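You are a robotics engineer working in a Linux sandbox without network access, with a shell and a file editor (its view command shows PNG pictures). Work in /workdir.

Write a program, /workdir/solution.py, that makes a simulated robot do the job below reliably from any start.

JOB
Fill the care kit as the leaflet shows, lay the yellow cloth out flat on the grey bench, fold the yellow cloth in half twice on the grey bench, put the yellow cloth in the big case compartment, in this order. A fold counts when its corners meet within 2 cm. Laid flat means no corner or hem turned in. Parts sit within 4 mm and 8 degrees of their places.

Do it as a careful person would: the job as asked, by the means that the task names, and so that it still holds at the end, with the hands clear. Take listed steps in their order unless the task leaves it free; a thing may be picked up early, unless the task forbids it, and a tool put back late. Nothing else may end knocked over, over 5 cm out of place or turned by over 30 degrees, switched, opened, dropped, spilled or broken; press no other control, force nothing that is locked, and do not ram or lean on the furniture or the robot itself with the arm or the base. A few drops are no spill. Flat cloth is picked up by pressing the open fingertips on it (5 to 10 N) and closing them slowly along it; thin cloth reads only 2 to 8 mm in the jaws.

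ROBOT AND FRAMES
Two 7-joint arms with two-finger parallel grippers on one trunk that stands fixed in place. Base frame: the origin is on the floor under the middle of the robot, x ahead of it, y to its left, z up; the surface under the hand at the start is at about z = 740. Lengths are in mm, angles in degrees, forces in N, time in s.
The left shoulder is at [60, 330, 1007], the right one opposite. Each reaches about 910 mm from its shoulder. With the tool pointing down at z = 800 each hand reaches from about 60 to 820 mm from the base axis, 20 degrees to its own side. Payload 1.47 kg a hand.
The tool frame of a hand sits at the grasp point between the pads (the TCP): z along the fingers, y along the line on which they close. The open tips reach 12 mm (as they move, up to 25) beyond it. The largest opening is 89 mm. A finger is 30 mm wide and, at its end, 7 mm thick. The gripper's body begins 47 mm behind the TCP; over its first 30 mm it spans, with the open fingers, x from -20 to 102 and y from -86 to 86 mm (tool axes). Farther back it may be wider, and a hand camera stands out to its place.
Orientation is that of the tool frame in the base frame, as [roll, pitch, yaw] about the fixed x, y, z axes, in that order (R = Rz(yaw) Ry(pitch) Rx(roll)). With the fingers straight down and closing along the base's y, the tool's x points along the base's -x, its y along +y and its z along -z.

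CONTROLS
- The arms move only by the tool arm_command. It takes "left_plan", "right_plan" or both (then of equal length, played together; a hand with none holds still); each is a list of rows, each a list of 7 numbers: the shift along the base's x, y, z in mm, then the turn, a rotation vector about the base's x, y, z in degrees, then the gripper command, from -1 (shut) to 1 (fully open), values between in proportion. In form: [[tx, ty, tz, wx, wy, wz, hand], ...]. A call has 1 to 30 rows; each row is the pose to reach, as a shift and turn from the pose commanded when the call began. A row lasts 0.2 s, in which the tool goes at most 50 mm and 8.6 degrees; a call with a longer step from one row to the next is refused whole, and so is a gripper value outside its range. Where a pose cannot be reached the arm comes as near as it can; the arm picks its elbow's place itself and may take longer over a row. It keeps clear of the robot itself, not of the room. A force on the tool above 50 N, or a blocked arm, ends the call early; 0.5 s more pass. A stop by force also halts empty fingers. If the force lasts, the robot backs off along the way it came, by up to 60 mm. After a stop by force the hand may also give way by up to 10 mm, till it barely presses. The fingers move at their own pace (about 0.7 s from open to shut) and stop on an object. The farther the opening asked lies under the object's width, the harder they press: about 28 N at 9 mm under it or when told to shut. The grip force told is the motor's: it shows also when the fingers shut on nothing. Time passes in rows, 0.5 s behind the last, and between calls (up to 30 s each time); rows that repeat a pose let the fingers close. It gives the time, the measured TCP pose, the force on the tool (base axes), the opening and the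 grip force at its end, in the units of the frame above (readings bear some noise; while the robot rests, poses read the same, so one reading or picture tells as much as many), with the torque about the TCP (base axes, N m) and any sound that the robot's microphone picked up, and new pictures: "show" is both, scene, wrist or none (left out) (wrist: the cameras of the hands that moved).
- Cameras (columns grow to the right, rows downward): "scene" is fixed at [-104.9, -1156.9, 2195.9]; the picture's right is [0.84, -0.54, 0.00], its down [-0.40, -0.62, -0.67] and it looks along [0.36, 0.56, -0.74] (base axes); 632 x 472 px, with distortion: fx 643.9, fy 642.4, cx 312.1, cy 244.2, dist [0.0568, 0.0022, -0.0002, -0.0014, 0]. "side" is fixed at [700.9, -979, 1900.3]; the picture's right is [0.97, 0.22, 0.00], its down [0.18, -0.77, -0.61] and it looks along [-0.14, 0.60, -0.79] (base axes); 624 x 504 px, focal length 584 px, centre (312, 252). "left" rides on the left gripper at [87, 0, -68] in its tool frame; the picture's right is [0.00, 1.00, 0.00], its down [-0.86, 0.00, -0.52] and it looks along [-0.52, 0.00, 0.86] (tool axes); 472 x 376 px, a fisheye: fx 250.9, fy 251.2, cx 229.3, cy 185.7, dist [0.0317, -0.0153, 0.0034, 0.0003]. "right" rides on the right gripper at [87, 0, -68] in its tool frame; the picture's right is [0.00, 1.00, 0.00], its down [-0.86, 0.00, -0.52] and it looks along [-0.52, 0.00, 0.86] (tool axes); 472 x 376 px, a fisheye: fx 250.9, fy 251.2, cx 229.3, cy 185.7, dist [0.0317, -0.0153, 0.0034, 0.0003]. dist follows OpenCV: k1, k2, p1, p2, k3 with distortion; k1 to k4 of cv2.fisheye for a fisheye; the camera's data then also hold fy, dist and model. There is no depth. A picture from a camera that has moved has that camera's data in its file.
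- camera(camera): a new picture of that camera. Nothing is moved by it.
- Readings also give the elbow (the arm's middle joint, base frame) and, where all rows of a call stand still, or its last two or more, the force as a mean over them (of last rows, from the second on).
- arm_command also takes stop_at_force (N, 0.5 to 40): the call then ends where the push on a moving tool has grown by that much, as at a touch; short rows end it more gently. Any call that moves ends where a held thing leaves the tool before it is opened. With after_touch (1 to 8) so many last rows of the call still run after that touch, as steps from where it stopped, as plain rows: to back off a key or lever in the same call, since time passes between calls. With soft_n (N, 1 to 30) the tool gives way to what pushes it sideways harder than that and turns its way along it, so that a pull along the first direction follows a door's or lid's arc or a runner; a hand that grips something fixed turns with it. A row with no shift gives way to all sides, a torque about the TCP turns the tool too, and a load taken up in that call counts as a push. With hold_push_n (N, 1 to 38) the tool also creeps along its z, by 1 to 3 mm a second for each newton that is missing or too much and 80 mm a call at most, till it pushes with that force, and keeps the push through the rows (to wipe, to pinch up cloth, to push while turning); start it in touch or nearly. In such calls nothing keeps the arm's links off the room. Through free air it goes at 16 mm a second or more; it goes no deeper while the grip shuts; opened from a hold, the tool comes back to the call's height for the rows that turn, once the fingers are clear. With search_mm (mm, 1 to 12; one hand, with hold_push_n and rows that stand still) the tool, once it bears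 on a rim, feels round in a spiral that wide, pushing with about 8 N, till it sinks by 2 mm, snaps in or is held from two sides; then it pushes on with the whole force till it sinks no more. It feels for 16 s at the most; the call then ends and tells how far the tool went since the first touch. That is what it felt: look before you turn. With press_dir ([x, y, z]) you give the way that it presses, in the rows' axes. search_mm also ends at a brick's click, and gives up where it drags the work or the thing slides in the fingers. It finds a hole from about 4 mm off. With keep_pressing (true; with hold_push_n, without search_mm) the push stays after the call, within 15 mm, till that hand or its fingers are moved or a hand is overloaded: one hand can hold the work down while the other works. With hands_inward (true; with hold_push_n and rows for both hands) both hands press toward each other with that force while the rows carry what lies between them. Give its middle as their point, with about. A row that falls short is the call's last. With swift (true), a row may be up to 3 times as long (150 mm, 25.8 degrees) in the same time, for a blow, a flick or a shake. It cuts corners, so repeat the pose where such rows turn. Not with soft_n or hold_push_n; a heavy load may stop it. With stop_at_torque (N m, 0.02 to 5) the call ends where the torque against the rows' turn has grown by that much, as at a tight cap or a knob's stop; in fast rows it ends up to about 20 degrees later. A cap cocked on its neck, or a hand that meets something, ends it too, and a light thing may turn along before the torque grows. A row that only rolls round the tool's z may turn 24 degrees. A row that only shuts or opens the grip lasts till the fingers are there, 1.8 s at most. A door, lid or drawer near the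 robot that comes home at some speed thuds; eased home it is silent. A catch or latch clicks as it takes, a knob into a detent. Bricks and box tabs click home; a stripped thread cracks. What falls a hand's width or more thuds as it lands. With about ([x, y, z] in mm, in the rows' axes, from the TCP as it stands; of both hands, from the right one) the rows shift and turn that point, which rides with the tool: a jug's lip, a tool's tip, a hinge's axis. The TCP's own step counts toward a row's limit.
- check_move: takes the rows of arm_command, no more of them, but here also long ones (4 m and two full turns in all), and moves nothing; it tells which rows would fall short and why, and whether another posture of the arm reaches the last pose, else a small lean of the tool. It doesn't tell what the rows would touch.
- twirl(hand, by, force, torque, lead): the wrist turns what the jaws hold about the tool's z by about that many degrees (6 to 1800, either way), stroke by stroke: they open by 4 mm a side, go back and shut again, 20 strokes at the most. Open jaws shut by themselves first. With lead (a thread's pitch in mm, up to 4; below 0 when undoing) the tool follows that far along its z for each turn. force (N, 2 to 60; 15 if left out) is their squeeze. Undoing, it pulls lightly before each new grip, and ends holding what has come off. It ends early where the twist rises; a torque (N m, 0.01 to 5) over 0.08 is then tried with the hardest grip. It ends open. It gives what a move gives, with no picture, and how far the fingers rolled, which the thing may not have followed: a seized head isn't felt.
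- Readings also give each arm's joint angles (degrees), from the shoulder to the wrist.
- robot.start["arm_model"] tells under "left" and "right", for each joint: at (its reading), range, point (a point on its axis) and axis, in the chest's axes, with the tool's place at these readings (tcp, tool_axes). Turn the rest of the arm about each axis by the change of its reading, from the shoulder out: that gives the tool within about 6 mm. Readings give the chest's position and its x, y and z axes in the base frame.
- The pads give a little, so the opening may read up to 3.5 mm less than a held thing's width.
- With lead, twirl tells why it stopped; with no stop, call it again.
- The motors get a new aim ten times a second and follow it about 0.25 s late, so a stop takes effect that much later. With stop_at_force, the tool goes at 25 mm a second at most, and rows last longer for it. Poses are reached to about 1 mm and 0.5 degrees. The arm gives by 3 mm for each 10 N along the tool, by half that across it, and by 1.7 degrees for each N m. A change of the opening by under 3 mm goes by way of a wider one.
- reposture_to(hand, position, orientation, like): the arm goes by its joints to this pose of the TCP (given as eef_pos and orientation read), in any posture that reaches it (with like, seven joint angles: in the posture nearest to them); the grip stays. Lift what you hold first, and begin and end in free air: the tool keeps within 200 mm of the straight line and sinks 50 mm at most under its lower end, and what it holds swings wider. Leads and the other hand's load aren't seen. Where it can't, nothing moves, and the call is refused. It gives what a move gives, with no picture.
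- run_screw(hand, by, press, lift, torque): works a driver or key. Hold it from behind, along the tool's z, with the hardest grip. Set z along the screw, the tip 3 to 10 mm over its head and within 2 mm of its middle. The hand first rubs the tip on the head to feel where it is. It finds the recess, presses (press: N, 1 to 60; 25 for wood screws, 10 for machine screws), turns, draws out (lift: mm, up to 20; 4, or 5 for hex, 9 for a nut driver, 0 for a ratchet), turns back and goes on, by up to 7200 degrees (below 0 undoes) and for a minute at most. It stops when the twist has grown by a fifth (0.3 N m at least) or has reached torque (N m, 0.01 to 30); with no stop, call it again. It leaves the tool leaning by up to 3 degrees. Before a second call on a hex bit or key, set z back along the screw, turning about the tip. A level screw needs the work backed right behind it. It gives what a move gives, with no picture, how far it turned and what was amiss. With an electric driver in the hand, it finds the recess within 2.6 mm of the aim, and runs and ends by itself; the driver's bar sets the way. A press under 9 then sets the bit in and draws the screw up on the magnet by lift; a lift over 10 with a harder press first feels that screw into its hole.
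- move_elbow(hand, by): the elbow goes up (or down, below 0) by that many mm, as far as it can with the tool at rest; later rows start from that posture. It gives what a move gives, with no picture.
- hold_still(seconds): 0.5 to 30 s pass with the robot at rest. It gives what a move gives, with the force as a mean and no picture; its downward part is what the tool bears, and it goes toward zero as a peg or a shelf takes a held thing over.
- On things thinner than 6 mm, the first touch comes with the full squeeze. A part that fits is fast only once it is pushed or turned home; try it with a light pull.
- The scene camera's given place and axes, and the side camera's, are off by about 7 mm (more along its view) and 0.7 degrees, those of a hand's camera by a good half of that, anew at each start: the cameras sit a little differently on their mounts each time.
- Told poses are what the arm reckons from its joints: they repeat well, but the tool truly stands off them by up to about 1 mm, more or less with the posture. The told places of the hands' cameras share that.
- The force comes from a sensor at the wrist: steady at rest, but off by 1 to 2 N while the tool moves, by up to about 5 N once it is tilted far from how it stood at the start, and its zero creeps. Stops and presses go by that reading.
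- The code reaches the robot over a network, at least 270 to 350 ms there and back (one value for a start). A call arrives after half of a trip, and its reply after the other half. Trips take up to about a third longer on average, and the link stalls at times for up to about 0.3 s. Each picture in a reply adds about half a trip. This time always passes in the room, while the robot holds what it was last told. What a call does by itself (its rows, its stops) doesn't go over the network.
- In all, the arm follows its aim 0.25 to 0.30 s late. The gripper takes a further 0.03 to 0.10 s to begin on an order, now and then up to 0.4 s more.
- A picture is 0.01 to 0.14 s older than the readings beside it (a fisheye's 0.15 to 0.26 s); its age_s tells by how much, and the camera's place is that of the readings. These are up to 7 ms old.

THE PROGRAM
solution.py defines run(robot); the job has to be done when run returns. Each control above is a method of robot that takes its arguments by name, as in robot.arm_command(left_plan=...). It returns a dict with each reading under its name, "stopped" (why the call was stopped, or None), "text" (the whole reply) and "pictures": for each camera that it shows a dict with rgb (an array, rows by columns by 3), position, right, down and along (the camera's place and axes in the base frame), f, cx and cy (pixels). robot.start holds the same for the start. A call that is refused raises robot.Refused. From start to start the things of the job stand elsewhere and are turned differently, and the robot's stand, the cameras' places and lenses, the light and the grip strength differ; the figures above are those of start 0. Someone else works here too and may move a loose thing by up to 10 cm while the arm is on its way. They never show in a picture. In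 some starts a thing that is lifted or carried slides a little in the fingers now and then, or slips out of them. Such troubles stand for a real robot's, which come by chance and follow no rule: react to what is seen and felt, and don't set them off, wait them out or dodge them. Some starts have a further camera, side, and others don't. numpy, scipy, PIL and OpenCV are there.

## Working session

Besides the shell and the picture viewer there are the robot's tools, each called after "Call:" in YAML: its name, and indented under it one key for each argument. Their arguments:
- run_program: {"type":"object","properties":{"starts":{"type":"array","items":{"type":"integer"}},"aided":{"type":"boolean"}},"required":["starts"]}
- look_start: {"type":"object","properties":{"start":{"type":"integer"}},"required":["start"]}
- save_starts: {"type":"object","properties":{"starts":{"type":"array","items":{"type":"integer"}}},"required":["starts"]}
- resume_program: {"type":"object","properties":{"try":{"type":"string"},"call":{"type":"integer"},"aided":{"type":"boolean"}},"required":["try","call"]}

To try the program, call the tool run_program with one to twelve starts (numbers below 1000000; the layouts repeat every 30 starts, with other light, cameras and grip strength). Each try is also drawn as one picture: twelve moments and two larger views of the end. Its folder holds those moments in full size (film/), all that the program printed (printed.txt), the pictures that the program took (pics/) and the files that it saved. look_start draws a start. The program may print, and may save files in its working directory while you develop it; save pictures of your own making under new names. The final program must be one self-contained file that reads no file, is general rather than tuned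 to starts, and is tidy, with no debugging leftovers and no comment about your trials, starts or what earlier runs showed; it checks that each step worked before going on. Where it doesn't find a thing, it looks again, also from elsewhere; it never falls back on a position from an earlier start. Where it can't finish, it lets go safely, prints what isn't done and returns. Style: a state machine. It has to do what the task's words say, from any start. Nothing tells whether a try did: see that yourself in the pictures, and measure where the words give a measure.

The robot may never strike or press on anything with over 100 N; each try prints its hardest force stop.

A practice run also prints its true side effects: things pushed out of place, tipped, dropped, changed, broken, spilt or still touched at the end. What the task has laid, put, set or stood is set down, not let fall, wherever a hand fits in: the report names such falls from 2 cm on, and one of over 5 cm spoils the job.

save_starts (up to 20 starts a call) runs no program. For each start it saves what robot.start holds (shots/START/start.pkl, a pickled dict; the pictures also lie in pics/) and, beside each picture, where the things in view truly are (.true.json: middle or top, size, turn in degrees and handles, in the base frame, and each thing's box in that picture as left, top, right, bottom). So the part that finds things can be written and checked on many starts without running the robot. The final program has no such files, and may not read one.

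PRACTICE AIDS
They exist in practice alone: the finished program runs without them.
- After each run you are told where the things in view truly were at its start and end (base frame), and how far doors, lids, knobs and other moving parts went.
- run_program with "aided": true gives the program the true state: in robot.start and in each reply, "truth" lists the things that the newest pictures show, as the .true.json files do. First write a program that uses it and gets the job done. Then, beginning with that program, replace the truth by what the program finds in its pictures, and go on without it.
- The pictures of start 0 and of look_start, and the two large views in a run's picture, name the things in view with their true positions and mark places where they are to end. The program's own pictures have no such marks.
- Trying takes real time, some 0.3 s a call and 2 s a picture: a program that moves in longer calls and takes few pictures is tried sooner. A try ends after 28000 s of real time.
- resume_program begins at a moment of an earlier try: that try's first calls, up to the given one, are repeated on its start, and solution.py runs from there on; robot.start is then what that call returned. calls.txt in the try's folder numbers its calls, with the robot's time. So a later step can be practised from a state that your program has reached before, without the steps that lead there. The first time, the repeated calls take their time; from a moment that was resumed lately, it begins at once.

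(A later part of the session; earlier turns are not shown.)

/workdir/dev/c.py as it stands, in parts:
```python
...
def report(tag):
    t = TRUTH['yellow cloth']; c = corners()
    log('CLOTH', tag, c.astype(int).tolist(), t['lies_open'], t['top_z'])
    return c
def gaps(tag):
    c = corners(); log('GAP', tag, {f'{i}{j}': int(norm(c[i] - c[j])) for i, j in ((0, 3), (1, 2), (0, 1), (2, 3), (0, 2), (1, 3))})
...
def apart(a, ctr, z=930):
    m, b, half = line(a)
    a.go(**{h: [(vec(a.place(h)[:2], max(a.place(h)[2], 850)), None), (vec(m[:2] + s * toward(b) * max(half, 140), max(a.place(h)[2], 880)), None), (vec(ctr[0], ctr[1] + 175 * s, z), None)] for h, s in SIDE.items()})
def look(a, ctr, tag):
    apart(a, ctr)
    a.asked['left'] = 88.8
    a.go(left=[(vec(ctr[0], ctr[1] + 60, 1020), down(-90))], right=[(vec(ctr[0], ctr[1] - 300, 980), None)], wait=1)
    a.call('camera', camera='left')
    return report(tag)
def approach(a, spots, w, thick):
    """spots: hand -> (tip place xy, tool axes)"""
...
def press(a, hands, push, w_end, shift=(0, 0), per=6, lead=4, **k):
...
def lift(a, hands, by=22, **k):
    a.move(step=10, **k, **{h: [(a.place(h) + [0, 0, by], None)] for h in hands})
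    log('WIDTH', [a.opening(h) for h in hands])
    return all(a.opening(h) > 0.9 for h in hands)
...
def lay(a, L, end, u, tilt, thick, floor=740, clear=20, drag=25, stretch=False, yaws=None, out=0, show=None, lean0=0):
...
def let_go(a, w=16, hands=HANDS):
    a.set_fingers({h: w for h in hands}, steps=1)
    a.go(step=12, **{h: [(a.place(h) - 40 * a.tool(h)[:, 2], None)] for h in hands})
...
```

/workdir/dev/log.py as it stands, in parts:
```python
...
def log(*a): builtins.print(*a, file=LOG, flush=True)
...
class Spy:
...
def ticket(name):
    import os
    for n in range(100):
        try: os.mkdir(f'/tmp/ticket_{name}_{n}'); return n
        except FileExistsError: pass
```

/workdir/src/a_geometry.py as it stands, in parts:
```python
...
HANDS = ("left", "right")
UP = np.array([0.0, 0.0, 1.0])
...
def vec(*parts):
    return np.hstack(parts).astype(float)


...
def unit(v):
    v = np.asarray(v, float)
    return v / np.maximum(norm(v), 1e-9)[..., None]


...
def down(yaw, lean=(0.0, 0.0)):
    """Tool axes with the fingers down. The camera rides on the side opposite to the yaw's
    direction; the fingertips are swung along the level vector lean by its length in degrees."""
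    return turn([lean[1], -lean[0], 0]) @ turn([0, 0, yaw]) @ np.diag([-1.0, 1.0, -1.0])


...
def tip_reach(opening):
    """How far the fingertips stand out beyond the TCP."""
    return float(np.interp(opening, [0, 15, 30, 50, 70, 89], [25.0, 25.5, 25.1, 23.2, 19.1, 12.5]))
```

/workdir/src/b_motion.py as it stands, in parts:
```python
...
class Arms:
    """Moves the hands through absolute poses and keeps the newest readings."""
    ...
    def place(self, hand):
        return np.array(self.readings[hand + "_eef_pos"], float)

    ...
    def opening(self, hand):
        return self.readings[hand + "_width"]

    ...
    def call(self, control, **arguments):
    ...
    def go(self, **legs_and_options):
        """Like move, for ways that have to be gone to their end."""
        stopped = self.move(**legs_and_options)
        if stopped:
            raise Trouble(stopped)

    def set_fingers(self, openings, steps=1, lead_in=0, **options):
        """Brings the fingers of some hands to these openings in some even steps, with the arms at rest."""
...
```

```bash
cd /workdir; cat src/c_vision.py
```

```text
# ------------------------------------------------------------------ pictures

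def hand_boxes(opening):
    """Boxes that enclose a hand, in its tool axes: fingertips, fingers, joints, links, body, motor, camera, wrist."""
    tip, half = tip_reach(opening), opening / 2
    boxes = [((-15, half, tip - 13), (15, half + 7, tip)), ((-15, half, tip - 42), (15, half + 12, tip - 13)),
             ((-16, half, -60), (16, half + 20, tip - 42)), ((-16, half / 2, -75), (16, 58 + 0.32 * opening, tip - 60))]
    boxes = [box for (x0, y0, z0), (x1, y1, z1) in boxes for box in (((x0, y0, z0), (x1, y1, z1)), ((x0, -y1, z0), (x1, -y0, z1)))]
    return np.array(boxes + [((-25, -53, -155), (30, 53, -47)), ((-57, -35, -120), (-25, 35, -83)),
                             ((30, -16, -100), (105, 16, -50)), ((-40, -40, -300), (40, 40, -155))], float)


def surface(boxes, spacing):
    """Points all over the faces of some boxes."""
    points = []
    for low, high in boxes:
        grid = np.stack(np.meshgrid(*(np.linspace(a, b, int((b - a) / spacing) + 2) for a, b in zip(low, high))), -1).reshape(-1, 3)
        points.append(grid[((grid == low) | (grid == high)).any(1)])
    return np.vstack(points)


MOUNT_DOUBT = np.array([4.0, 4.0, 6.0, 0.4, 0.4, 0.4])

# Ranges of hue (degrees), saturation and value (percent, the bench being 56), and how telling a match is.
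COLOURS = {
    "orange": ((15, 23), (65, 95), (25, 150), 1.0), "handle": ((22, 30), (47, 69), (22, 90), 1.0),
    "brown": ((13, 28), (48, 95), (8, 48), 1.0), "label": ((26, 62), (10, 26), (22, 150), 0.5),
    "blue": ((208, 226), (45, 95), (15, 150), 1.0), "red": ((-8, 10), (58, 95), (20, 150), 1.0),
    "green": ((115, 150), (32, 70), (15, 60), 1.0), "gold": ((36, 68), (38, 90), (8, 150), 1.0),
    "white": ((-180, 180), (-9, 13), (28, 150), 0.15), "black": ((-180, 180), (-9, 110), (-9, 25), 0.4),
    "foam": ((-180, 180), (-9, 16), (5, 32), 1.0), "wood": ((25, 37), (28, 50), (35, 150), 1.0),
    "paper": ((0, 50), (4, 30), (35, 150), 1.0), "bench": ((-180, 180), (-9, 4), (25, 150), 1.0),
    "bristle": ((-20, 50), (9, 45), (2, 30), 0.7), "yellow": ((36, 58), (42, 100), (14, 150), 1.0),
}


class Camera:
    """What is learnt about a hand's camera: how it really sits on its mount, and its colour cast."""

    def __init__(self):
        self.mount = np.zeros(6)
        self.gain = None


class View:
    """One fisheye picture of a hand's camera."""

    def __init__(self, picture, camera, hand_pose, opening):
        self.camera, self.hand_pose, self.opening = camera, hand_pose, opening
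        self.told = Pose(picture["position"], np.array([picture["right"], picture["down"], picture["along"]]).T)
        self.focal, self.centre = vec(picture["f"], picture["fy"]), vec(picture["cx"], picture["cy"])
        self.bend = vec(picture["dist"][3::-1], 1)
        rgb = np.asarray(picture["rgb"], np.float32)
        if camera.gain is None:
            light = rgb.mean(-1)
            grey = (np.ptp(rgb, axis=-1) < 0.3 * light) & (light > np.median(light))
            camera.gain = 142 / np.median(rgb[grey], axis=0)
        self.rgb = rgb * camera.gain
        self.hsv = cv2.cvtColor(cv2.GaussianBlur(self.rgb / 255, (0, 0), 0.6), cv2.COLOR_RGB2HSV) * np.float32([1, 100, 100])
        self.clear = cv2.circle(np.zeros(rgb.shape[:2], np.float32), tuple(map(int, self.centre)), 267, 1, -1)
        self.evidence_for = {}
        for box in hand_boxes(opening)[:9]:
            self.hide(hand_pose(surface([box], 20)))

    def pose(self, mount=None):
        return self.told @ Pose().moved(self.camera.mount if mount is None else mount)

    def project(self, points, mount=None):
        seen = self.pose(mount).own(points)
        radius = np.maximum(np.hypot(seen[..., 0], seen[..., 1]), 1e-9)
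        angle = np.minimum(np.arctan2(radius, seen[..., 2]), 1.5)
        return self.centre + self.focal * seen[..., :2] * (angle * np.polyval(self.bend, angle ** 2) / radius)[..., None]

    def rays(self, pixels):
        offset = (np.asarray(pixels, float) - self.centre) / self.focal
        angle = bent = norm(offset)
        for _ in range(4):
            angle = bent / np.polyval(self.bend, angle ** 2)
        return np.concatenate([unit(offset) * np.sin(angle)[..., None], np.cos(angle)[..., None]], -1) @ self.pose().axes.T

    def hide(self, points):
        """Marks what lies behind a body with these points as out of sight: clear is 0 there, elsewhere 1."""
        outline = cv2.convexHull(np.int32(np.round(self.project(points))))
        cv2.polylines(cv2.fillConvexPoly(self.clear, outline, 0), [outline], True, 0, 2)
        self.evidence_for = {}

    def share_of(self, colour):
        """For each pixel, from 0 to 1, how well it has that colour."""
        share = 1.0
        for channel, (low, high), softness in zip(range(3), COLOURS[colour], (3, 6, 6)):
            off = self.hsv[..., channel] - (low + high) / 2
            inside = (high - low) / 2 - abs(wrap(off) if channel == 0 else off)
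            share = share * np.clip(0.5 + inside / softness, 0, 1)
        return share.astype(np.float32)

    def evidence(self, colour):
        """For each pixel, how much it speaks for that colour (or, below zero, against it)."""
        if colour not in self.evidence_for:
            self.evidence_for[colour] = (self.share_of(colour) * (COLOURS[colour][3] + 0.45) - 0.45) * self.clear
        return self.evidence_for[colour]

    def on_level(self, pixels, z):
        """The points at height z that these pixels show."""
        eye, rays = self.pose().place, self.rays(pixels)
        return eye + rays * ((z - eye[2]) / np.minimum(rays[..., 2], -0.05))[..., None]


def sample(image, pixels, outside=0.0):
    """The image's values at these pixels, of any array shape."""
    flat = np.asarray(pixels, np.float32).reshape(-1, 2)
    sheet = np.resize(flat, (len(flat) // 1024 + 1, 1024, 2))
    values = cv2.remap(image, sheet, None, cv2.INTER_LINEAR, borderMode=cv2.BORDER_CONSTANT, borderValue=[outside] * 4)
    return values.reshape(-1, *image.shape[2:])[:len(flat)].reshape(np.shape(pixels)[:-1] + image.shape[2:])


def find_edges(view, points, tangents, sense, reach):
    """Looks across projected lines, reach pixels to each side, for the edges that they make in the picture.
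    With sense +1 or -1 the picture has to get lighter to the line's right or left, with 0 any change counts.
    Returns the edges' pixels, their normals and how sure each is."""
    pixels = view.project(points)
    along = unit(view.project(points + 0.3 * tangents) - pixels)
    across = along @ [[0, 1], [-1, 0]]
    offsets = np.arange(-reach - 2, reach + 2.1, 0.5)
    comb = pixels[:, None, None] + offsets[:, None, None] * across[:, None, None] + np.c_[[-1.2, 0, 1.2]] * along[:, None, None]
    slope = ndimage.gaussian_filter1d(sample(view.rgb, comb).mean(2), 1.4, axis=1, order=1, mode="nearest")
    strength = np.where(sense[:, None] == 0, norm(slope) / 1.7, sense[:, None] * slope.mean(-1))
    strength *= sample(view.clear, comb[:, :, 1]) > 0.99
    middle = strength[:, 1:-1]
    peaks = (middle > strength[:, :-2]) & (middle > strength[:, 2:]) & (strength[:, :-2] > 0) & (strength[:, 2:] > 0)
    best = np.argmax(middle * peaks * np.exp(-0.5 * (offsets[1:-1] / reach) ** 2), axis=1)
    before, peak, after = (strength[np.arange(len(best)), best + k] for k in range(3))
    offset = offsets[best + 1] + 0.25 * (before - after) / np.minimum(before - 2 * peak + after, -1e-6)
    sure = np.clip(peak / 3, 0, 1) * peaks[np.arange(len(best)), best]
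    return pixels + np.where(sure > 0, offset, 0)[:, None] * across, across, sure


def fit_to_edges(thing, pose, views, doubt, reaches=(4, 3, 2, 2), remount=False):
    """Moves a thing till its contours lie on the pictures' edges. doubt(pose) gives what is known beforehand,
    as misses in standard deviations. With remount, the camera's place on its mount is fitted too.
    Returns the pose and the share of the contours in sight that found their edge."""
    camera, share = views[0].camera, 0.0
    for reach in np.repeat(reaches, 2):
        marks, in_sight = [], 0
        for view in views:
            points, tangents, sense = thing.contours(pose.own(view.pose().place))
            marks.append((view, points, *find_edges(view, pose(points), tangents @ pose.axes.T, sense, reach)))
            in_sight += sample(view.clear, view.project(pose(points))).sum()

        def misses(change):
            now, mount = pose.moved(change[:6]), camera.mount + (change[6:] if remount else 0)
            return vec(*[np.sum((view.project(now(points), mount) - pixels) * normals, -1)
                         for view, points, pixels, normals, _ in marks], doubt(now), mount / MOUNT_DOUBT)

        steps = 0.01 * np.eye(12 if remount else 6)
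        miss, sure = misses(0 * steps[0]), vec(*[mark[-1] for mark in marks])
        jacobian = np.array([misses(step) - miss for step in steps]).T / 0.01
        weights, change = np.ones(len(miss)), 0 * steps[0]
        for _ in range(5):
            left = (miss + jacobian @ change)[:len(sure)]
            weights[:len(sure)] = 0.6 * sure / (1 + (left / (0.25 * reach)) ** 2)
            change = -np.linalg.solve(jacobian.T * weights @ jacobian + 0.02 * np.eye(len(steps)), jacobian.T * weights @ miss)
        pose, share = pose.moved(change[:6]), np.sum(sure * (abs(left) < 0.8)) / max(in_sight, 30)
        if remount:
            camera.mount = camera.mount + change[6:]
    return pose, share


def colour_match(thing, places, axes, views):
    """For many poses of a thing: its area (square mm, summed over the views) that shows in the right colours,
    less what does not."""
    own_places, own_normals, colours = thing.skin
    points = own_places @ axes.transpose(0, 2, 1) + places[:, None]
    normals = own_normals @ axes.transpose(0, 2, 1)
    score = np.zeros(len(places))
    for view in views:
        area = np.maximum(np.einsum("ijk,ijk->ij", normals, unit(view.pose().place - points)), 0)
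        pixels = view.project(points)
        for colour in set(colours):
            patches = colours == colour
            score += np.sum(area[:, patches] * sample(view.evidence(colour), pixels[:, patches]), 1)
    return score


def evolve(rate, places, axes, shift, swivel, rounds=9):
    """Breeds from the given poses the one that rate likes best; shift and swivel give the first steps' sizes."""
    random = np.random.default_rng(0)
    for scale in 0.72 ** np.arange(rounds):
        best = np.argsort(-rate(places, axes))[:int(4 + 20 * scale)]
        parents = np.tile(best, 130 // len(best))
        noise = random.normal(size=(2, len(parents), 3)) * scale * (np.arange(len(parents)) >= len(best))[:, None]
        places, axes = places[parents] + noise[0] * shift, turn(noise[1] * swivel) @ axes[parents]
    best = np.argmax(rate(places, axes))
    return Pose(places[best], axes[best])


def colour_spots(views, colour, points, count):
    """Those of the points, well apart, on which most views show a patch of that colour."""
    votes = sum(sample(cv2.GaussianBlur(view.share_of(colour) * view.clear, (0, 0), 5), view.project(points)) for view in views)
    spots = []
    while len(spots) < count and votes.max() > 0.1:
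        spots.append(points[np.argmax(votes)])
        votes[norm(points[:, :2] - spots[-1][:2]) < 60] = 0
    return spots
```

```bash
cd /workdir; cat dev/c.py dev/log.py dev/spy.py dev/env.py dev/f.sh dev/sub.py
```

```text
def corners(): return np.array(TRUTH['yellow cloth']['own_corners'], float)
def report(tag):
    t = TRUTH['yellow cloth']; c = corners()
    log('CLOTH', tag, c.astype(int).tolist(), t['lies_open'], t['top_z'])
    return c
def gaps(tag):
    c = corners(); log('GAP', tag, {f'{i}{j}': int(norm(c[i] - c[j])) for i, j in ((0, 3), (1, 2), (0, 1), (2, 3), (0, 2), (1, 3))})
SIDE = {'left': 1, 'right': -1}
def line(a):
    d = (a.place('left') - a.place('right'))[:2]
    return (a.place('left') + a.place('right')) / 2, bearing(d), norm(d) / 2
def apart(a, ctr, z=930):
    m, b, half = line(a)
    a.go(**{h: [(vec(a.place(h)[:2], max(a.place(h)[2], 850)), None), (vec(m[:2] + s * toward(b) * max(half, 140), max(a.place(h)[2], 880)), None), (vec(ctr[0], ctr[1] + 175 * s, z), None)] for h, s in SIDE.items()})
def look(a, ctr, tag):
    apart(a, ctr)
    a.asked['left'] = 88.8
    a.go(left=[(vec(ctr[0], ctr[1] + 60, 1020), down(-90))], right=[(vec(ctr[0], ctr[1] - 300, 980), None)], wait=1)
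    a.call('camera', camera='left')
    return report(tag)
def approach(a, spots, w, thick):
    """spots: hand -> (tip place xy, tool axes)"""
    for h in spots: a.asked[h] = w
    m = np.mean([p for p, R in spots.values()], axis=0)
    if len(spots) == 2:
        a.go(**{h: [(vec(m[0], m[1] + 175 * SIDE[h], 900), None), (vec(m[0], m[1] + 175 * SIDE[h], 900), R), (vec(m + unit(p - m) * max(130, norm(p - m)), 880), None)] for h, (p, R) in spots.items()})
    tcp = {h: vec(p, 740 + thick + 1.5) - R[:, 2] * tip_reach(w) for h, (p, R) in spots.items()}
    a.go(**{h: [(tcp[h] + [0, 0, 80], R), (tcp[h] + [0, 0, 22], None)] for h, (p, R) in spots.items()})
    a.go(step=11, **{h: [(tcp[h], None)] for h in spots})
def press(a, hands, push, w_end, shift=(0, 0), per=6, lead=4, **k):
    plans = {}
    for h in hands:
        w0 = a.asked[h] if a.asked[h] > 0 else a.opening(h); n = max(1, int(abs(w_end - w0) / per))
        d = shift[h] if isinstance(shift, dict) else shift
        plans[h + '_plan'] = [[0] * 6 + [a.grip_value(h)]] * lead + [[float(d[0] * f), float(d[1] * f), 0, 0, 0, 0, 2 * (w0 + (w_end - w0) * f) / 88.8 - 1] for f in [*np.arange(1, n + 1) / n, 1]]
        a.asked[h] = w_end
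    n = max(map(len, plans.values()))
    a.call('arm_command', hold_push_n=push, **{h: p + p[-1:] * (n - len(p)) for h, p in plans.items()}, **k)
def lift(a, hands, by=22, **k):
    a.move(step=10, **k, **{h: [(a.place(h) + [0, 0, by], None)] for h in hands})
    log('WIDTH', [a.opening(h) for h in hands])
    return all(a.opening(h) > 0.9 for h in hands)
def pinch(a, spots, w=40, push=7, thick=1, shift=(0, 0)):
    approach(a, spots, w, thick)
    press(a, spots, push, 0, shift, per=8 if thick == 1 else 6)
    return lift(a, spots)
def carry(a, way, half, b, yaws, out=0, **k):
    """way: list of (middle of the fingertips, lean vector)"""
    legs = {}
    for h, s in SIDE.items():
        legs[h] = []
        for m, lean in way:
            R = down(yaws[h], vec(lean) - s * toward(b) * (out if h == 'left' else 0))
            legs[h].append((vec(m) + vec(toward(b), 0) * half * s - 25 * R[:, 2], R))
    a.go(**legs, **k)
def lay(a, L, end, u, tilt, thick, floor=740, clear=20, drag=25, stretch=False, yaws=None, out=0, show=None, lean0=0):
    m, b, half = line(a); b2 = b + wrap(bearing(u) + 90 - b, 180)
    yaws = yaws or {h: yaw_and_lean(a.tool(h))[0] + b2 - b for h in HANDS}
    top = floor + L; s = end - u * (L + drag); z = -u * tilt * lean0
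    a.go(step=25, **{h: [(vec(a.place(h)[:2], top + 25 + clear if L < 200 else 880), None)] for h in HANDS})
    if stretch: half = min(half, 115)
    carry(a, [(vec(s - u * 15, top + clear), z)], half, b2, yaws, step=30, wait=2, out=out, **({'show': show} if show else {}))
    if show: log('HANG', (np.mean([a.place(h)[2] for h in HANDS]) - 25 - corners()[:, 2]).astype(int).tolist())
    if stretch:
        a.move(step=4, stop_at_force=1.5, **{h: [(a.place(h) + vec(toward(b2), 0) * sd * (165 - half), None)] for h, sd in SIDE.items()})
        half = line(a)[2] - 3; log('SPAN', 2 * half)
    carry(a, [(vec(s - u * 15, top + 8), z), (vec(s, top - 12), z), (vec(s + u * (L - 25), floor + 25), -u * tilt * 0.8), (vec(end, floor + 2 + 1.5 * thick + tilt / 12), -u * tilt)], half, b2, yaws, step=18 if L < 200 else 28, wait=1, out=out)
def let_go(a, w=16, hands=HANDS):
    a.set_fingers({h: w for h in hands}, steps=1)
    a.go(step=12, **{h: [(a.place(h) - 40 * a.tool(h)[:, 2], None)] for h in hands})
def unpinch(a, w, shift, hands=HANDS, push=4):
    press(a, hands, push, w, shift, per=9)
    a.move(step=12, **{h: [(a.place(h) + [0, 0, 40], None)] for h in hands})
def run(robot):
    try: work(robot)
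    except Trouble as t: log('TROUBLE', t)
    finally: dump()
def corner_spot(c, k, inset=24):
    d = unit(c[k][:2] - np.array(TRUTH['yellow cloth']['centre'][:2]))
    return c[k][:2] - inset * d, bearing(d)
def smooth(a, c, kl, kr, u, extra, variant):
    """drag corners kl, kr along u to where a flat square has them"""
    c = c[:, :2]; others = [k for k in range(4) if k not in (kl, kr)]
    v = vec(0, 1); base = max(c[k] @ u for k in others) + 312 + extra
    base = max(base, max(c[kl] @ u, c[kr] @ u) + 8)
    mid = (c[kl] + c[kr]) @ v / 2
    spots, shift = {}, {}
    for h, k in (('left', kl), ('right', kr)):
        d = unit(u + SIDE[h] * v); shift[h] = u * base + v * (mid + SIDE[h] * 158) - c[k]
        spots[h] = (c[k] - d * (17 if variant == 0 else 25), down(bearing(d) + (180 if u[0] > 0 else 0)))
    w0, w1 = (0, 0) if variant == 0 else (24, 50)
    approach(a, spots, w0, 1)
    n = int(max(norm(s) for s in shift.values()) / 6) + 2
    plans = {h + '_plan': [[0] * 6 + [a.grip_value(h)]] * 4 + [[float(shift[h][0] * f), float(shift[h][1] * f), 0, 0, 0, 0, 2 * (w0 + (w1 - w0) * f) / 88.8 - 1] for f in [*np.arange(1, min(n, 24) + 1) / min(n, 24), 1]] for h in HANDS}
    for h in HANDS: a.asked[h] = w1
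    a.call('arm_command', hold_push_n=3, **plans)
    a.move(step=12, **{h: [(a.place(h) + [0, 0, 40], None)] for h in HANDS})

IDS={0: [390.2, 37.1, 1080.1], 1: [446.7, 120.7, 1045.0], 2: [458.3, 64.5, 1003.2], 3: [436.1, 154.7, 1043.3], 4: [375.2, 111.3, 1082.3], 5: [443.9, 130.0, 1006.1], 6: [385.0, 71.3, 1082.6], 7: [427.5, 177.1, 1065.0], 8: [465.5, 258.7, 1006.6], 9: [376.8, 105.6, 1073.5], 10: [409.2, 216.1, 1054.6], 11: [409.6, 215.2, 1024.5], 12: [413.9, 205.7, 1073.8], 13: [453.0, 95.2, 1008.0], 14: [381.1, 91.6, 1056.9], 15: [445.9, 123.8, 1014.9], 16: [388.1, 52.9, 1072.0], 17: [447.7, 117.7, 1051.4], 18: [422.3, 190.7, 1086.5], 19: [415.1, 205.7, 1058.5], 20: [479.5, 235.7, 1010.5], 21: [437.2, 151.9, 1048.4], 22: [362.3, 147.7, 1094.4], 23: [375.9, 107.7, 1091.6], 24: [469.9, 138.4, 1002.6], 25: [416.9, 200.3, 1069.5], 26: [429.4, 174.6, 1070.9], 27: [390.4, 31.1, 1095.3], 28: [365.9, 139.4, 1097.1], 29: [451.9, 99.5, 1050.6]}

import pickle, builtins
def which(robot): return min(IDS,key=lambda i: np.linalg.norm(np.subtract(IDS[i],robot.start['left_eef_pos'])))
LOG = open('log.txt', 'w'); TRUTH = {}; SHOTS = []
def log(*a): builtins.print(*a, file=LOG, flush=True)
def note(rep):
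    for t in rep.get('truth') or []: TRUTH[t['name']] = t
    for name, p in (rep.get('pictures') or {}).items():
        SHOTS.append(dict(name=name, pic=p, truth=rep.get('truth'), readings={k: v for k, v in (rep if 'left_eef_pos' in rep else LAST[0]).items() if k not in ('pictures', 'truth')}))
LAST = [None]
class Spy:
    def __init__(s, robot):
        s._r = robot; s.start = robot.start; s.Refused = robot.Refused; s.n = 0; LAST[0] = robot.start; note(robot.start)
    def __getattr__(s, name):
        def f(**k):
            t = time.time(); s.n += 1
            try: rep = getattr(s._r, name)(**k)
            except s.Refused as e:
                log('  #', s.n, name, 'REFUSED', e); raise
            note(rep)
            hs = [h for h in HANDS if h + '_plan' in k or k.get('hand') == h]
            if 'left_eef_pos' in rep: LAST[0] = rep
            extra = [l for l in rep['text'].split('\n') if 'reach' in l or 'sound' in l or 'heard' in l or 'short' in l]
            log(f"  #{s.n} [{rep.get('clock')} r{time.time()-t:.0f}] {name[:7]}", k.get('camera', ''), f'shot{len(SHOTS)-1}' if rep.get('pictures') else '', *[f"{h[0].upper()} {rep[h+'_eef_pos']} y{yaw_and_lean(Rotation.from_euler('xyz', rep[h+'_orientation'], degrees=True).as_matrix())[0]:.0f} j7 {rep[h+'_joint angles'][6]:.0f} w{rep[h+'_width']} F{rep[h+'_force']}" for h in hs if h + '_eef_pos' in rep], (rep['stopped'] or '')[:75], *extra)
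            return rep
        return f
def dump(): pickle.dump(SHOTS, open('shots.pkl', 'wb'))
def ticket(name):
    import os
    for n in range(100):
        try: os.mkdir(f'/tmp/ticket_{name}_{n}'); return n
        except FileExistsError: pass
import functools, traceback
_run = run; _print = print
def print(*a): _print(*a); log('PRINT', *a)
def _spy(cls, name, after=None):
    f = getattr(cls, name)
    @functools.wraps(f)
    def g(self, *a, **k):
        t = time.process_time()
        if not a and not k: log('STATE', name)
        r = f(self, *a, **k)
        if after: log('   >', name, after(self, r, *a), f'cpu{time.process_time()-t:.1f}')
        return r
    setattr(cls, name, g)
def _pp(p): return f'{p.place.round(1)} t{angle_between(p.axes[:, 2], UP):.0f}'
def _tr(name):
    t = TRUTH.get(name); return f"TRUE {t['centre']} t{t['tilt']}" if t else ''
def _mv(s, r):
    m = s.move
    return m and f'{m.part.name} {getattr(s.carry_on, "__name__", 0)} grip {m.grip.place.round(0)} pitch {angle_between(m.grip.axes[:, 2], -UP):.0f} open {m.opening:.0f} from {_pp(m.start)} {np.round(vec(*yaw_and_lean((m.start @ m.grip).axes)))} to {m.goal.place.round()} {np.round(vec(*yaw_and_lean((m.goal @ m.grip).axes)))}'
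_AFTER = dict(choose_move=_mv, find_case=lambda s, r: f'{s.case.place.round(1)} {bearing(s.case.axes[:, 0]):.2f} {s.cameras["right"].mount.round(2)} ' + _tr('care kit case'),
    find_parts=lambda s, r: [f'{p.name} {_pp(q)} {_tr(p.name)}' for p, q in s.loose.items()],
    see_load=lambda s, r, v: f'{s.in_hand[1].place.round(1)} planned {s.move.grip.inverse().place.round(1)} {_pp(v.hand_pose @ s.in_hand[1])} {_tr(s.move.part.name)}',
    sits_right=lambda s, r, p, v: f'{p.name} {r} {_pp(s.case @ p.seat())} {_tr(p.name)}')
for _c in ClothStates.__mro__[:-1]:
    for _n, _f in list(vars(_c).items()):
        if callable(_f) and (_n in _AFTER or (_f.__code__.co_argcount == 1 and _n not in ('standing', '__init__') and (_f.__doc__ or _c is not Worker) and _n not in getattr(_c, '_quiet', ()))): _spy(_c, _n, _AFTER.get(_n))
_fit = fit_to_edges
def fit_to_edges(thing, pose, views, *a, **k):
    r = _fit(thing, pose, views, *a, **k)
    if len(views) == 1: log('     fit', getattr(thing, 'name', 'case'), (r[0].place - pose.place).round(1), turn_vector(r[0].axes @ pose.axes.T).round(1), f'share {r[1]:.2f}', f'trust {thing.trust(r[0], views, r[1]):.2f}' if hasattr(thing, 'trust') else '')
    return r
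def run(robot):
    try: _run(Spy(robot))
    except Exception: print('CRASH', traceback.format_exc())
    finally: dump(); log('CPU', time.process_time())
import sys, glob, os
sys.path.insert(0,'/workdir/dev')
for f in sorted(glob.glob('/workdir/src/*.py')): exec(compile(open(f).read(), f, 'exec'))
from sv import *
np.set_printoptions(precision=2, suppress=True, linewidth=200)
def view_of(s, cam):
    r = s['readings']; h = s['name']
    return View(s['pic'], cam, Pose(r[h + '_eef_pos'], Rotation.from_euler('xyz', r[h + '_orientation'], degrees=True).as_matrix()), r[h + '_width'])
def case_of(T):
    b = T['big case compartment']['top']; return level_pose(b[0], b[1] - 63, 782, 0)
def draw(im, px, col=(0, 255, 0), k=1):
    for p in np.reshape(px, (-1, 2)): cv2.circle(im, (int((p[0] + .5) * k * 16 - 8), int((p[1] + .5) * k * 16 - 8)), 10, col, -1, cv2.LINE_AA, 4)
def true_pose(t):
    return Pose(t['centre'], turn([0, 0, t['yaw']])) if t['tilt'] == 0 else None
def crop(v, c, half=48, n=300, pts=None):
    eye = v.pose().place; d = unit(c - eye); r = unit(np.cross(d, UP)); u = np.cross(r, d)
    g = np.linspace(-half, half, n); P = c + g[None, :, None] * r - g[:, None, None] * u
    im = np.clip(sample(v.rgb, v.project(P)), 0, 255).astype(np.uint8)[:, :, ::-1].copy()
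    if pts is not None:
        q = pts - eye; q = q * (norm(c - eye) / (q @ d))[:, None] + eye - c
        draw(im, (np.stack([q @ r, -q @ u], 1) + half) / (2 * half) * (n - 1))
    return im
def level(z): return lambda p: vec((p.place[2] - z) / 0.05, p.axes[:2, 2] / 0.0005)
def calibrated(i, tags=('c0', 'c1', 'c2', 'first', 'p0', 'p2')):
    S, T = survey(i); cam = Camera(); view_of(S['first'], cam); case = Case(); C = case_of(T)
    V = [view_of(S[t], cam) for t in tags]
    C, q = fit_to_edges(case, C, V, level(782), (14, 8), True); case.open_pockets = PARTS
    C, q = fit_to_edges(case, C, V, level(782), (4, 2, 2), True)
    return S, T, cam, C, q
def shots_of(run):
    S = pickle.load(open(f'/workdir/runs/{run}/shots.pkl', 'rb')); cams = {h: Camera() for h in HANDS}
    return S, cams
def grid(ims, n=4):
    h = max(i.shape[0] for i in ims); w = max(i.shape[1] for i in ims)
    ims = [np.pad(i, ((0, h - i.shape[0]), (0, w - i.shape[1]), (0, 0))) for i in ims]; ims += [ims[0] * 0] * (-len(ims) % n)
    cv2.imwrite('/workdir/v/a.png', np.vstack([np.hstack(ims[k:k + n]) for k in range(0, len(ims), n)]))
def shot_after(run, pattern, nth=0, back=True):
    """number of the last shot taken before the nth log line with that pattern"""
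    import re
    last, hits = None, []
    for l in open(f'/workdir/runs/{run}/log.txt'):
        m = re.search(r'shot(\d+)', l)
        if m: last = int(m.group(1))
        if re.search(pattern, l): hits.append(last)
    return hits[nth]
f() { grep -v "camera " runs/$1/log.txt | sed 's/arm_com *//; s/ j7 -*[0-9]*//; s/ F\[[^]]*\]//; s/ cpu.*//; s/stopped in row/st/; s/the force on the tool changed.*/force/' | cut -c1-${W:-170}; }
def sub(p, *pairs):
    p = '/workdir/' + p; s = open(p).read()
    for a, b in zip(pairs[::2], pairs[1::2]):
        assert a in s, (p, a)
        s = s.replace(a, b)
    open(p, 'w').write(s)
def between(p, a, b, new):
    p = '/workdir/' + p; s = open(p).read(); i = s.index(a); j = s.index(b, i) if b else len(s)
    open(p, 'w').write(s[:i] + new + s[j:])
```

```bash
cd /workdir; cat dev/e16.py dev/e17.py dev/e19.py
```

```text
STARTS = [1, 3, 4, 5, 6, 12, 16, 19, 20, 9, 24, 15]
def outline(u, v):
    """extent of the outline along u and v: (lo_u, hi_u, lo_v, hi_v)"""
    q = np.array(TRUTH['yellow cloth']['corners'])[:, :2]; pu, pv = np.sort(q @ u), np.sort(q @ v)
    return pu[:2].mean(), pu[2:].mean(), pv[:2].mean(), pv[2:].mean()
def hang(tag, a):
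    log('HANG', tag, (a.place('left')[2] - 25 - corners()[:, 2]).astype(int).tolist())
def to_strip(a, X, Y, idx):
    ex, ey = vec(1, 0), vec(0, 1)
    c = corners()
    for attempt in range(3):
        p, y = corner_spot(c, 3)
        if pinch(a, {'left': (p, down(y))}):
            goal = p + np.clip(vec(X + 40, Y - 60) - p, [-100, -260], [50, -70])
            a.go(step=25, left=[(vec(goal, 775), None), (vec(goal, 768), None)])
            let_go(a, 30, ['left']); c = look(a, (X + 60, Y + 60), 'fetched'); break
        let_go(a, 30, ['left']); c = look(a, (X + 60, Y + 60), 'missed')
    for attempt in range(3):
        pl, yl = corner_spot(c, 2, 22); pr, yr = corner_spot(c, 3, 22)
        if pinch(a, {'left': (pl, down(yl + 180)), 'right': (pr, down(yr + 180))}, w=38): break
        a.go(**{h: [(vec(a.place(h)[:2], 769), None)] for h in HANDS}); let_go(a, 30); c = look(a, (X + 60, Y + 60), 'missed')
    lay(a, 282, vec(X + 120, Y), ex, 0, 1, stretch=True, yaws={'left': 225, 'right': 135})
    unpinch(a, 50, (0, 0))
    c = look(a, (X, Y), 'flat1')
    if TRUTH['yellow cloth']['lies_open'] < 0.78: raise Trouble('not flat')
    for attempt in range(2):
        smooth(a, c, 2, 3, ex, 3, 1); c = look(a, (X, Y), 'A')
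        if TRUTH['yellow cloth']['lies_open'] > 0.975: break
        smooth(a, c, 1, 0, -ex, 3, 1); c = look(a, (X, Y), 'B')
        if TRUTH['yellow cloth']['lies_open'] > 0.96: break
    c = c[:, :2]; v = unit(c[1] + c[2] - c[0] - c[3]); b = bearing(v); w = [40, 26, 52][idx % 3]; log('VARIANT f1', w)
    pinch(a, {'left': ((c[1] + c[2]) / 2 - 18 * v, down(b + 180)), 'right': ((c[0] + c[3]) / 2 + 18 * v, down(b))}, w=w, push=5)
    lay(a, 150 - w / 3, vec(X + 60, Y), ex, 25, 1); let_go(a)
    c = look(a, (X, Y), 'fold1'); gaps('fold1')
    return c
def work(robot):
    a = Arms(Spy(robot)); me = which(robot); idx = STARTS.index(me)
    cx, cy = TRUTH['care kit case']['centre'][:2]
    X, Y = max(cx + 45, 420), cy + 420; ex, ey = vec(1, 0), vec(0, 1)
    a.reposture('right', vec(cx + 60, cy + 50, 1000), down(-60))
    c = to_strip(a, X, Y, idx)
    w, push, pre = [(52, 3, 0), (56, 3, 0), (48, 3, 0), (52, 6, 0), (52, 3, (54, 30)), (66, 3, (52, 26))][idx // 2]; log('VARIANT f2', w, push, pre)
    c = c[:, :2]; v = unit(c[1] + c[2] - c[0] - c[3]); n = vec(v[1], -v[0]); e = c.mean(0); b = bearing(n)
    spots = {'left': (e + n * 142, down(b + 180)), 'right': (e + n * 16, down(b))}
    if pre:
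        approach(a, spots, pre[0], 2); press(a, HANDS, 3, pre[1]); lift(a, HANDS, 30); a.set_fingers({h: w for h in HANDS})
        a.go(step=11, **{h: [(vec(a.place(h)[:2], 740 + tip_reach(w) + 3.5), None)] for h in HANDS})
        press(a, HANDS, push, 0); lift(a, HANDS)
    else: pinch(a, spots, w, push, 2)
    L = 160 - w / 2 - ((pre[0] - pre[1]) / 2 if pre else 0)
    lay(a, L, vec(X - 18, Y - 40), -ey, 25, 2, show='wrist'); let_go(a, 20)
    c = look(a, (X, Y), 'fold2'); gaps('fold2')
    for k in range(3):
        mode, d, push = [('edge', 18, 5), ('on', 52, 3), ('edge', 28, 5), ('on', 40, 3), ('edge', 40, 10), ('edge', 28, 12)][(idx + 2 * k + idx // 6) % 6]; log('VARIANT c', mode, d, push)
        x0, x1, y0, y1 = outline(ex, ey); ym = (y0 + y1) / 2
        if mode == 'edge': w = d + 14; x = x1 - d + w / 2; shift = -ex * w / 2; lean = 4; L = 156 - d; keep = d * 0.7
        else: w = d; x = x1 - 8 - w / 2; shift = (0, 0); lean = 0; L = 156 - 8 - w; keep = 8 + w * 0.8
        pinch(a, {'left': (vec(x, ym + 63), down(270, -ex * lean)), 'right': (vec(x, ym - 63), down(90, -ex * lean))}, w, push, 4, shift=shift)
        if k < 2: lay(a, L + 8, vec(X + 60 - keep, Y), ex, 25, 4, show='wrist')
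        else: lay(a, L + 8, vec(cx + 78 - keep, cy + 63), ex, 20, 4, floor=757, clear=45, drag=10, out=10 if cx > 400 else 0, show='wrist')
        let_go(a, 24)
        if k < 2: look(a, (X, Y), 'again')
        else: apart(a, (cx, cy + 130)); a.go(right=[(vec(cx, cy + 23, 950), None)], show='wrist'); report('case')
        gaps('c')
def outline(u, v):
    q = np.array(TRUTH['yellow cloth']['corners'])[:, :2]; pu, pv = np.sort(q @ u), np.sort(q @ v)
    return pu[:2].mean(), pu[2:].mean(), pv[:2].mean(), pv[2:].mean()
def work(robot):
    a = Arms(Spy(robot)); a.call('camera', camera='left'); t = ticket('e17')
    cx, cy = 393, -350; ex, ey = vec(1, 0), vec(0, 1); report('before'); gaps('before')
    x0, x1, y0, y1 = outline(ex, ey); log('OUTLINE', x0, x1, y0, y1); xm = (x0 + x1) / 2
    a.go(left=[(vec(cx + 60, cy + 520, 1020), None)])
    if t == 0:
        a.asked['right'] = 60
        a.go(right=[(vec(x0 - 50, y0, 900), down(0)), (vec(x0 - 45, y0 + 5, 790), down(0))], wait=2, show='wrist')
        a.go(right=[(vec(x0 - 50, y0, 900), down(0))])
    tilt, w, depth = [(35, 36, 6), (20, 44, 2), (45, 36, 10)][t]; log('VARIANT', tilt, w, depth)
    R = down(180, ey * tilt); across = R[:, 1] * np.sign(R[2, 1])
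    a.asked['right'] = w
    def tcp(edge, w): return edge + across * w / 2 - R[:, 2] * tip_reach(w)
    low = vec(xm, y0 + depth, 740 + 7 * np.sin(np.radians(tilt)) + 1)
    a.go(right=[(tcp(low, w) + [0, -25, 90], R), (tcp(low, w) + [0, -25, 15], None)])
    a.go(step=8, wait=1, show='wrist', right=[(tcp(low, w) + [0, -20, 0], None), (tcp(low, w), None)])
    a.set_fingers({'right': 0}, steps=5, show='wrist'); log('WIDTH', a.opening('right'))
    p = a.place('right') + 25 * R[:, 2]
    def go(*tips, **k): a.go(step=12, right=[(vec(q) - 25 * R[:, 2], None) for q in tips], **k)
    go((cx, cy + 270, 765), wait=1, show='both'); report('near'); gaps('near')
    go((cx, cy + 200, 815), (cx, cy + 150, 822), wait=1, show='both'); report('rim')
    go((cx, cy + 60, 810), wait=1, show='both'); report('over')
    go((cx, cy - 8, 800), (cx, cy - 12, 772), wait=1, show='both'); report('in')
    let_go(a, 24, ['right'])
    a.go(right=[(vec(cx, cy + 23, 950), down(90))], wait=1, show='wrist'); report('case'); gaps('case')
def work(robot):
    a = Arms(Spy(robot)); a.call('camera', camera='left'); t = ticket('e19'); log('VARIANT', t)
    c = corners()[:, :2]; v = unit(c[2] + c[3] - c[0] - c[1]); n = vec(v[1], -v[0]); e = (c[0] + c[3]) / 2; b = bearing(-n)
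    right = (e + n * 143, down(b))
    def corner_spot(inset, lean):
        R = down(b + 180, n * lean)
        return (e + n * (inset + 15 * np.cos(np.radians(lean))), R), 15 * np.sin(np.radians(lean))
    def both(left, raised, w=40):
        approach(a, {'left': left, 'right': right}, w, 2 + raised)
        a.go(step=11, right=[(vec(a.place('right')[:2], 740 + tip_reach(w) + 3.5), None)], show='wrist')
        press(a, HANDS, 5, 0, per=6, show='wrist'); lift(a, HANDS, 30, show='wrist')
    if t in (0, 3):
        back = 24 if t == 0 else 14
        pinch(a, {'left': (e + n * 18, down(b + 180))}, 38, 5, 2)
        p = a.place('left')
        a.go(step=8, left=[(vec(p[:2] + n * back, 778), None), (vec(p[:2] + n * back, 768.5), None)])
        unpinch(a, 42, (0, 0), ['left']); apart(a, (420, 120))
        both(*(((e + n * 0, down(b + 180)), 0) if t == 0 else corner_spot(5, 12)))
    elif t == 1:
        both(*corner_spot(3, 15))
    elif t == 2:
        spots = {'left': (e + n * 16, down(b + 180)), 'right': right}
        approach(a, spots, 56, 2); press(a, HANDS, 3, 30, show='wrist'); lift(a, HANDS, 30); a.set_fingers({h: 22 for h in HANDS})
        a.go(step=8, show='wrist', **{h: [(vec(a.place(h)[:2], 740 + tip_reach(22) + 3.5), None)] for h in HANDS})
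        press(a, HANDS, 4, 0); lift(a, HANDS, 30, show='wrist')
    tips = {h: a.place(h) + 25 * a.tool(h)[:, 2] for h in HANDS}
    a.go(**{h: [(tips[h] + [0, 0, 45], down(b + 180 if h == 'left' else b))] for h in HANDS})
    lay(a, 141, e + n * 76 + v * 65, v, 30, 2, drag=40, show='wrist'); let_go(a, 20)
    look(a, (420, 120), 'fold2'); gaps('fold2')
```

```bash
cd /workdir; cat > dev/e21.py <<'EOF'
def outline(u, v):
    q = np.array(TRUTH['yellow cloth']['corners'])[:, :2]; pu, pv = np.sort(q @ u), np.sort(q @ v)
    return pu[:2].mean(), pu[2:].mean(), pv[:2].mean(), pv[2:].mean()
def sledge(a, spots, tilt, w, depth, show=None, slide=20):
    """spots: hand -> (edge point, inward direction, yaw)"""
    P, N, R = {}, {}, {}
    for h, (p, n, yaw) in spots.items():
        R[h] = down(yaw, n * tilt); across = R[h][:, 1] * np.sign(R[h][2, 1]); a.asked[h] = w; N[h] = vec(n, 0)
        P[h] = vec(p + n * depth, 740 + 7 * np.sin(np.radians(tilt)) + 1) + across * w / 2 - R[h][:, 2] * tip_reach(w)
    m = np.mean([p for p in P.values()], axis=0)
    far = {h: vec((m + unit(P[h] - m) * 175)[:2], 900) for h in spots}
    a.go(**{h: [(far[h], None), (far[h], R[h]), (P[h] - N[h] * 25 + 90 * UP, None), (P[h] - N[h] * 25 + 15 * UP, None)] for h in spots})
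    a.go(step=8, wait=1, **({'show': show} if show else {}), **{h: [(P[h] - N[h] * slide, None), (P[h], None)] for h in spots})
    a.set_fingers({h: 0 for h in spots}, steps=6, **({'show': show} if show else {})); log('WIDTH', [a.opening(h) for h in spots])
def shift(a, ways, **k):
    a.go(**{h: [(a.place(h) + d, None) for d in ways] for h in HANDS}, **k)
def work(robot):
    a = Arms(Spy(robot)); a.call('camera', camera='left'); ex, ey = vec(1, 0), vec(0, 1)
    c = report('before'); gaps('before'); x0, x1, y0, y1 = outline(ex, ey); log('OUTLINE', x0, x1, y0, y1)
    if x1 - x0 < 230:
        t = ticket('e21h'); tilt, w, depth = [(35, 36, 8), (35, 44, 14), (25, 44, 4)][t]; log('VARIANT H', t)
        sledge(a, {'left': (vec(x1, y1 - 15), -ex, 270), 'right': (vec(x1, y1 - 141), -ex, 90)}, tilt, w, depth, 'wrist')
        z = a.place('left')[2] - 25 * np.cos(np.radians(tilt)) - 740
        shift(a, [vec(-20, 0, 50), vec(-150, 0, 185 - z)], step=25, wait=3, show='both'); report('hang'); gaps('hang')
        if t == 1: shift(a, [vec(15, 0, 0), vec(-15, 0, 0), vec(15, 0, 0), vec(0, 0, 0)], step=45, wait=4, show='wrist'); report('shaken'); gaps('shaken')
        shift(a, [vec(0, 0, -35), vec(15, 0, -55), vec(135, 0, -160), vec(165, 0, -175)], step=18, wait=1, show='wrist'); report('laid'); gaps('laid')
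        let_go(a, 20); look(a, (438, 70), 'end'); gaps('end')
    else:
        t = ticket('e21r'); w0, w1, tilt, w, depth = [(88, 48, 35, 70, 0), (88, 56, 45, 60, 4), (88, 0, 0, 0, 0)][t]; log('VARIANT R', t)
        xm = (x0 + x1) / 2 - (13 if w1 else 0)
        approach(a, {'left': (vec(xm, y1 - 16), down(270)), 'right': (vec(xm, y0 + 15), down(90))}, w0, 2)
        press(a, HANDS, 3, w1, show='wrist'); report('gathered'); lift(a, HANDS, 50)
        if w1:
            apart(a, (xm, (y0 + y1) / 2))
            sledge(a, {'left': (vec(xm, y1), -ey, 180), 'right': (vec(xm, y0), ey, 180)}, tilt, w, depth, 'wrist'); report('gripped')
            z = a.place('left')[2] - 25 * np.cos(np.radians(tilt)) - 740
            shift(a, [vec(0, 0, 50), vec(-70, 0, 185 - z)], step=25, wait=3, show='both'); report('hang'); gaps('hang')
            shift(a, [vec(0, 0, -35), vec(15, 0, -55), vec(135, 0, -160), vec(175, 0, -176)], step=18, wait=1, show='wrist'); report('laid'); gaps('laid')
            let_go(a, 14)
        else:
            lay(a, 115, vec(xm + 60, (y0 + y1) / 2), ex, 25, 2, show='wrist', drag=40); let_go(a, 20)
        look(a, (xm, (y0 + y1) / 2), 'end'); gaps('end')
EOF
cat > mkx <<'EOF'
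#!/bin/sh
cat src/a_geometry.py src/b_motion.py dev/log.py dev/c.py $(for n in "$@"; do echo dev/$n.py; done) > solution.py
EOF
chmod +x mkx; cp solution.py dev/kitbuild.bak; ./mkx e21; python3 -c "import ast;ast.parse(open('solution.py').read())"; rm -rf /tmp/ticket_e21*
```

```text
(no output)
```

Call:
resume_program:
  try: "026_start9"
  call: 74
  aided: true

```text
start 9: the program ran to its end; ended at 230 s after 3 calls; force stops 0; side effects: none; picture: runs/037_start9/film.png
truly, at the start (base frame, mm): wax tin middle [549.0, -387.0, 765.0], turned -22.0 degrees; round sponge middle [619.0, -302.0, 767.0], turned -78.0 degrees; oil bottle middle [648.0, -451.0, 790.0], turned -96.0 degrees; grease tub middle [544.0, -314.0, 770.0], turned -149.0 degrees; paint bottle middle [568.0, -518.0, 777.0], turned 32.0 degrees; saddle brush middle [576.0, -134.0, 763.0], turned 50.0 degrees; yellow cloth middle [486.0, 220.0, 761.0], its own corners [[377.0, 167.0, 743.0], [468.0, 201.0, 740.0], [579.0, 331.0, 741.0], [498.0, 148.0, 741.0]], 26% lying open; grey bench top [635.0, -150.0, 740.0], turned -90.0 degrees; big case compartment top [393.0, -287.0, 757.0], turned -90.0 degrees; care kit case middle [393.0, -350.0, 767.0], turned -90.0 degrees
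truly, at the end (base frame, mm): wax tin middle [549.0, -387.0, 765.0], turned -22.0 degrees; round sponge middle [619.0, -302.0, 767.0], turned -78.0 degrees; oil bottle middle [648.0, -451.0, 790.0], turned -96.0 degrees; grease tub middle [544.0, -314.0, 770.0], turned -149.0 degrees; paint bottle middle [568.0, -518.0, 777.0], turned 32.0 degrees; saddle brush middle [577.0, -136.0, 763.0], turned 45.0 degrees; yellow cloth middle [415.0, 83.0, 743.0], its own corners [[341.0, 150.0, 741.0], [343.0, 153.0, 744.0], [351.0, 171.0, 745.0], [357.0, 170.0, 741.0]], 27% lying open; grey bench top [635.0, -150.0, 740.0], turned -90.0 degrees; big case compartment top [393.0, -287.0, 757.0], turned -90.0 degrees; care kit work board middle [465.0, -350.0, 746.0], turned -90.0 degrees; care kit case middle [393.0, -350.0, 767.0], turned -90.0 degrees; care kit leaflet middle [811.0, -323.0, 873.0], turned -92.0 degrees
```

Call:
resume_program:
  try: "022_start3"
  call: 56
  aided: true

```text
start 3: the program ran to its end; ended at 217 s after 18 calls; force stops 0; side effects: none; picture: runs/038_start3/film.png
truly, at the start (base frame, mm): wax tin middle [533.0, -95.0, 765.0], turned 174.0 degrees; round sponge middle [491.0, -457.0, 755.0], turned -22.0 degrees; oil bottle middle [550.0, -432.0, 790.0], turned 93.0 degrees; grease tub middle [639.0, -154.0, 758.0], turned -89.0 degrees; paint bottle middle [477.0, -335.0, 777.0], turned 71.0 degrees; saddle brush middle [576.0, -334.0, 768.0], turned 103.0 degrees; yellow cloth middle [539.0, 314.0, 758.0], its own corners [[412.0, 306.0, 742.0], [515.0, 314.0, 741.0], [658.0, 398.0, 741.0], [546.0, 247.0, 741.0]], 25% lying open; grey bench top [585.0, -50.0, 740.0], turned -90.0 degrees; big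 case compartment top [343.0, -187.0, 757.0], turned -90.0 degrees; care kit work board middle [415.0, -250.0, 746.0], turned -90.0 degrees; care kit case middle [343.0, -250.0, 767.0], turned -90.0 degrees; care kit leaflet middle [766.0, -254.0, 873.0], turned -94.0 degrees
truly, at the end (base frame, mm): wax tin middle [533.0, -95.0, 765.0], turned 174.0 degrees; round sponge middle [491.0, -457.0, 755.0], turned -22.0 degrees; oil bottle middle [550.0, -432.0, 790.0], turned 93.0 degrees; grease tub middle [639.0, -154.0, 758.0], turned -89.0 degrees; paint bottle middle [477.0, -335.0, 777.0], turned 71.0 degrees; saddle brush middle [576.0, -334.0, 768.0], turned 103.0 degrees; yellow cloth middle [468.0, 86.0, 750.0], its own corners [[398.0, 166.0, 741.0], [405.0, 166.0, 744.0], [455.0, 149.0, 741.0], [435.0, 135.0, 741.0]], 24% lying open; grey bench top [585.0, -50.0, 740.0], turned -90.0 degrees; big case compartment top [343.0, -187.0, 757.0], turned -90.0 degrees; care kit work board middle [415.0, -250.0, 746.0], turned -90.0 degrees; care kit case middle [343.0, -250.0, 767.0], turned -90.0 degrees; care kit leaflet middle [766.0, -254.0, 873.0], turned -94.0 degrees
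```

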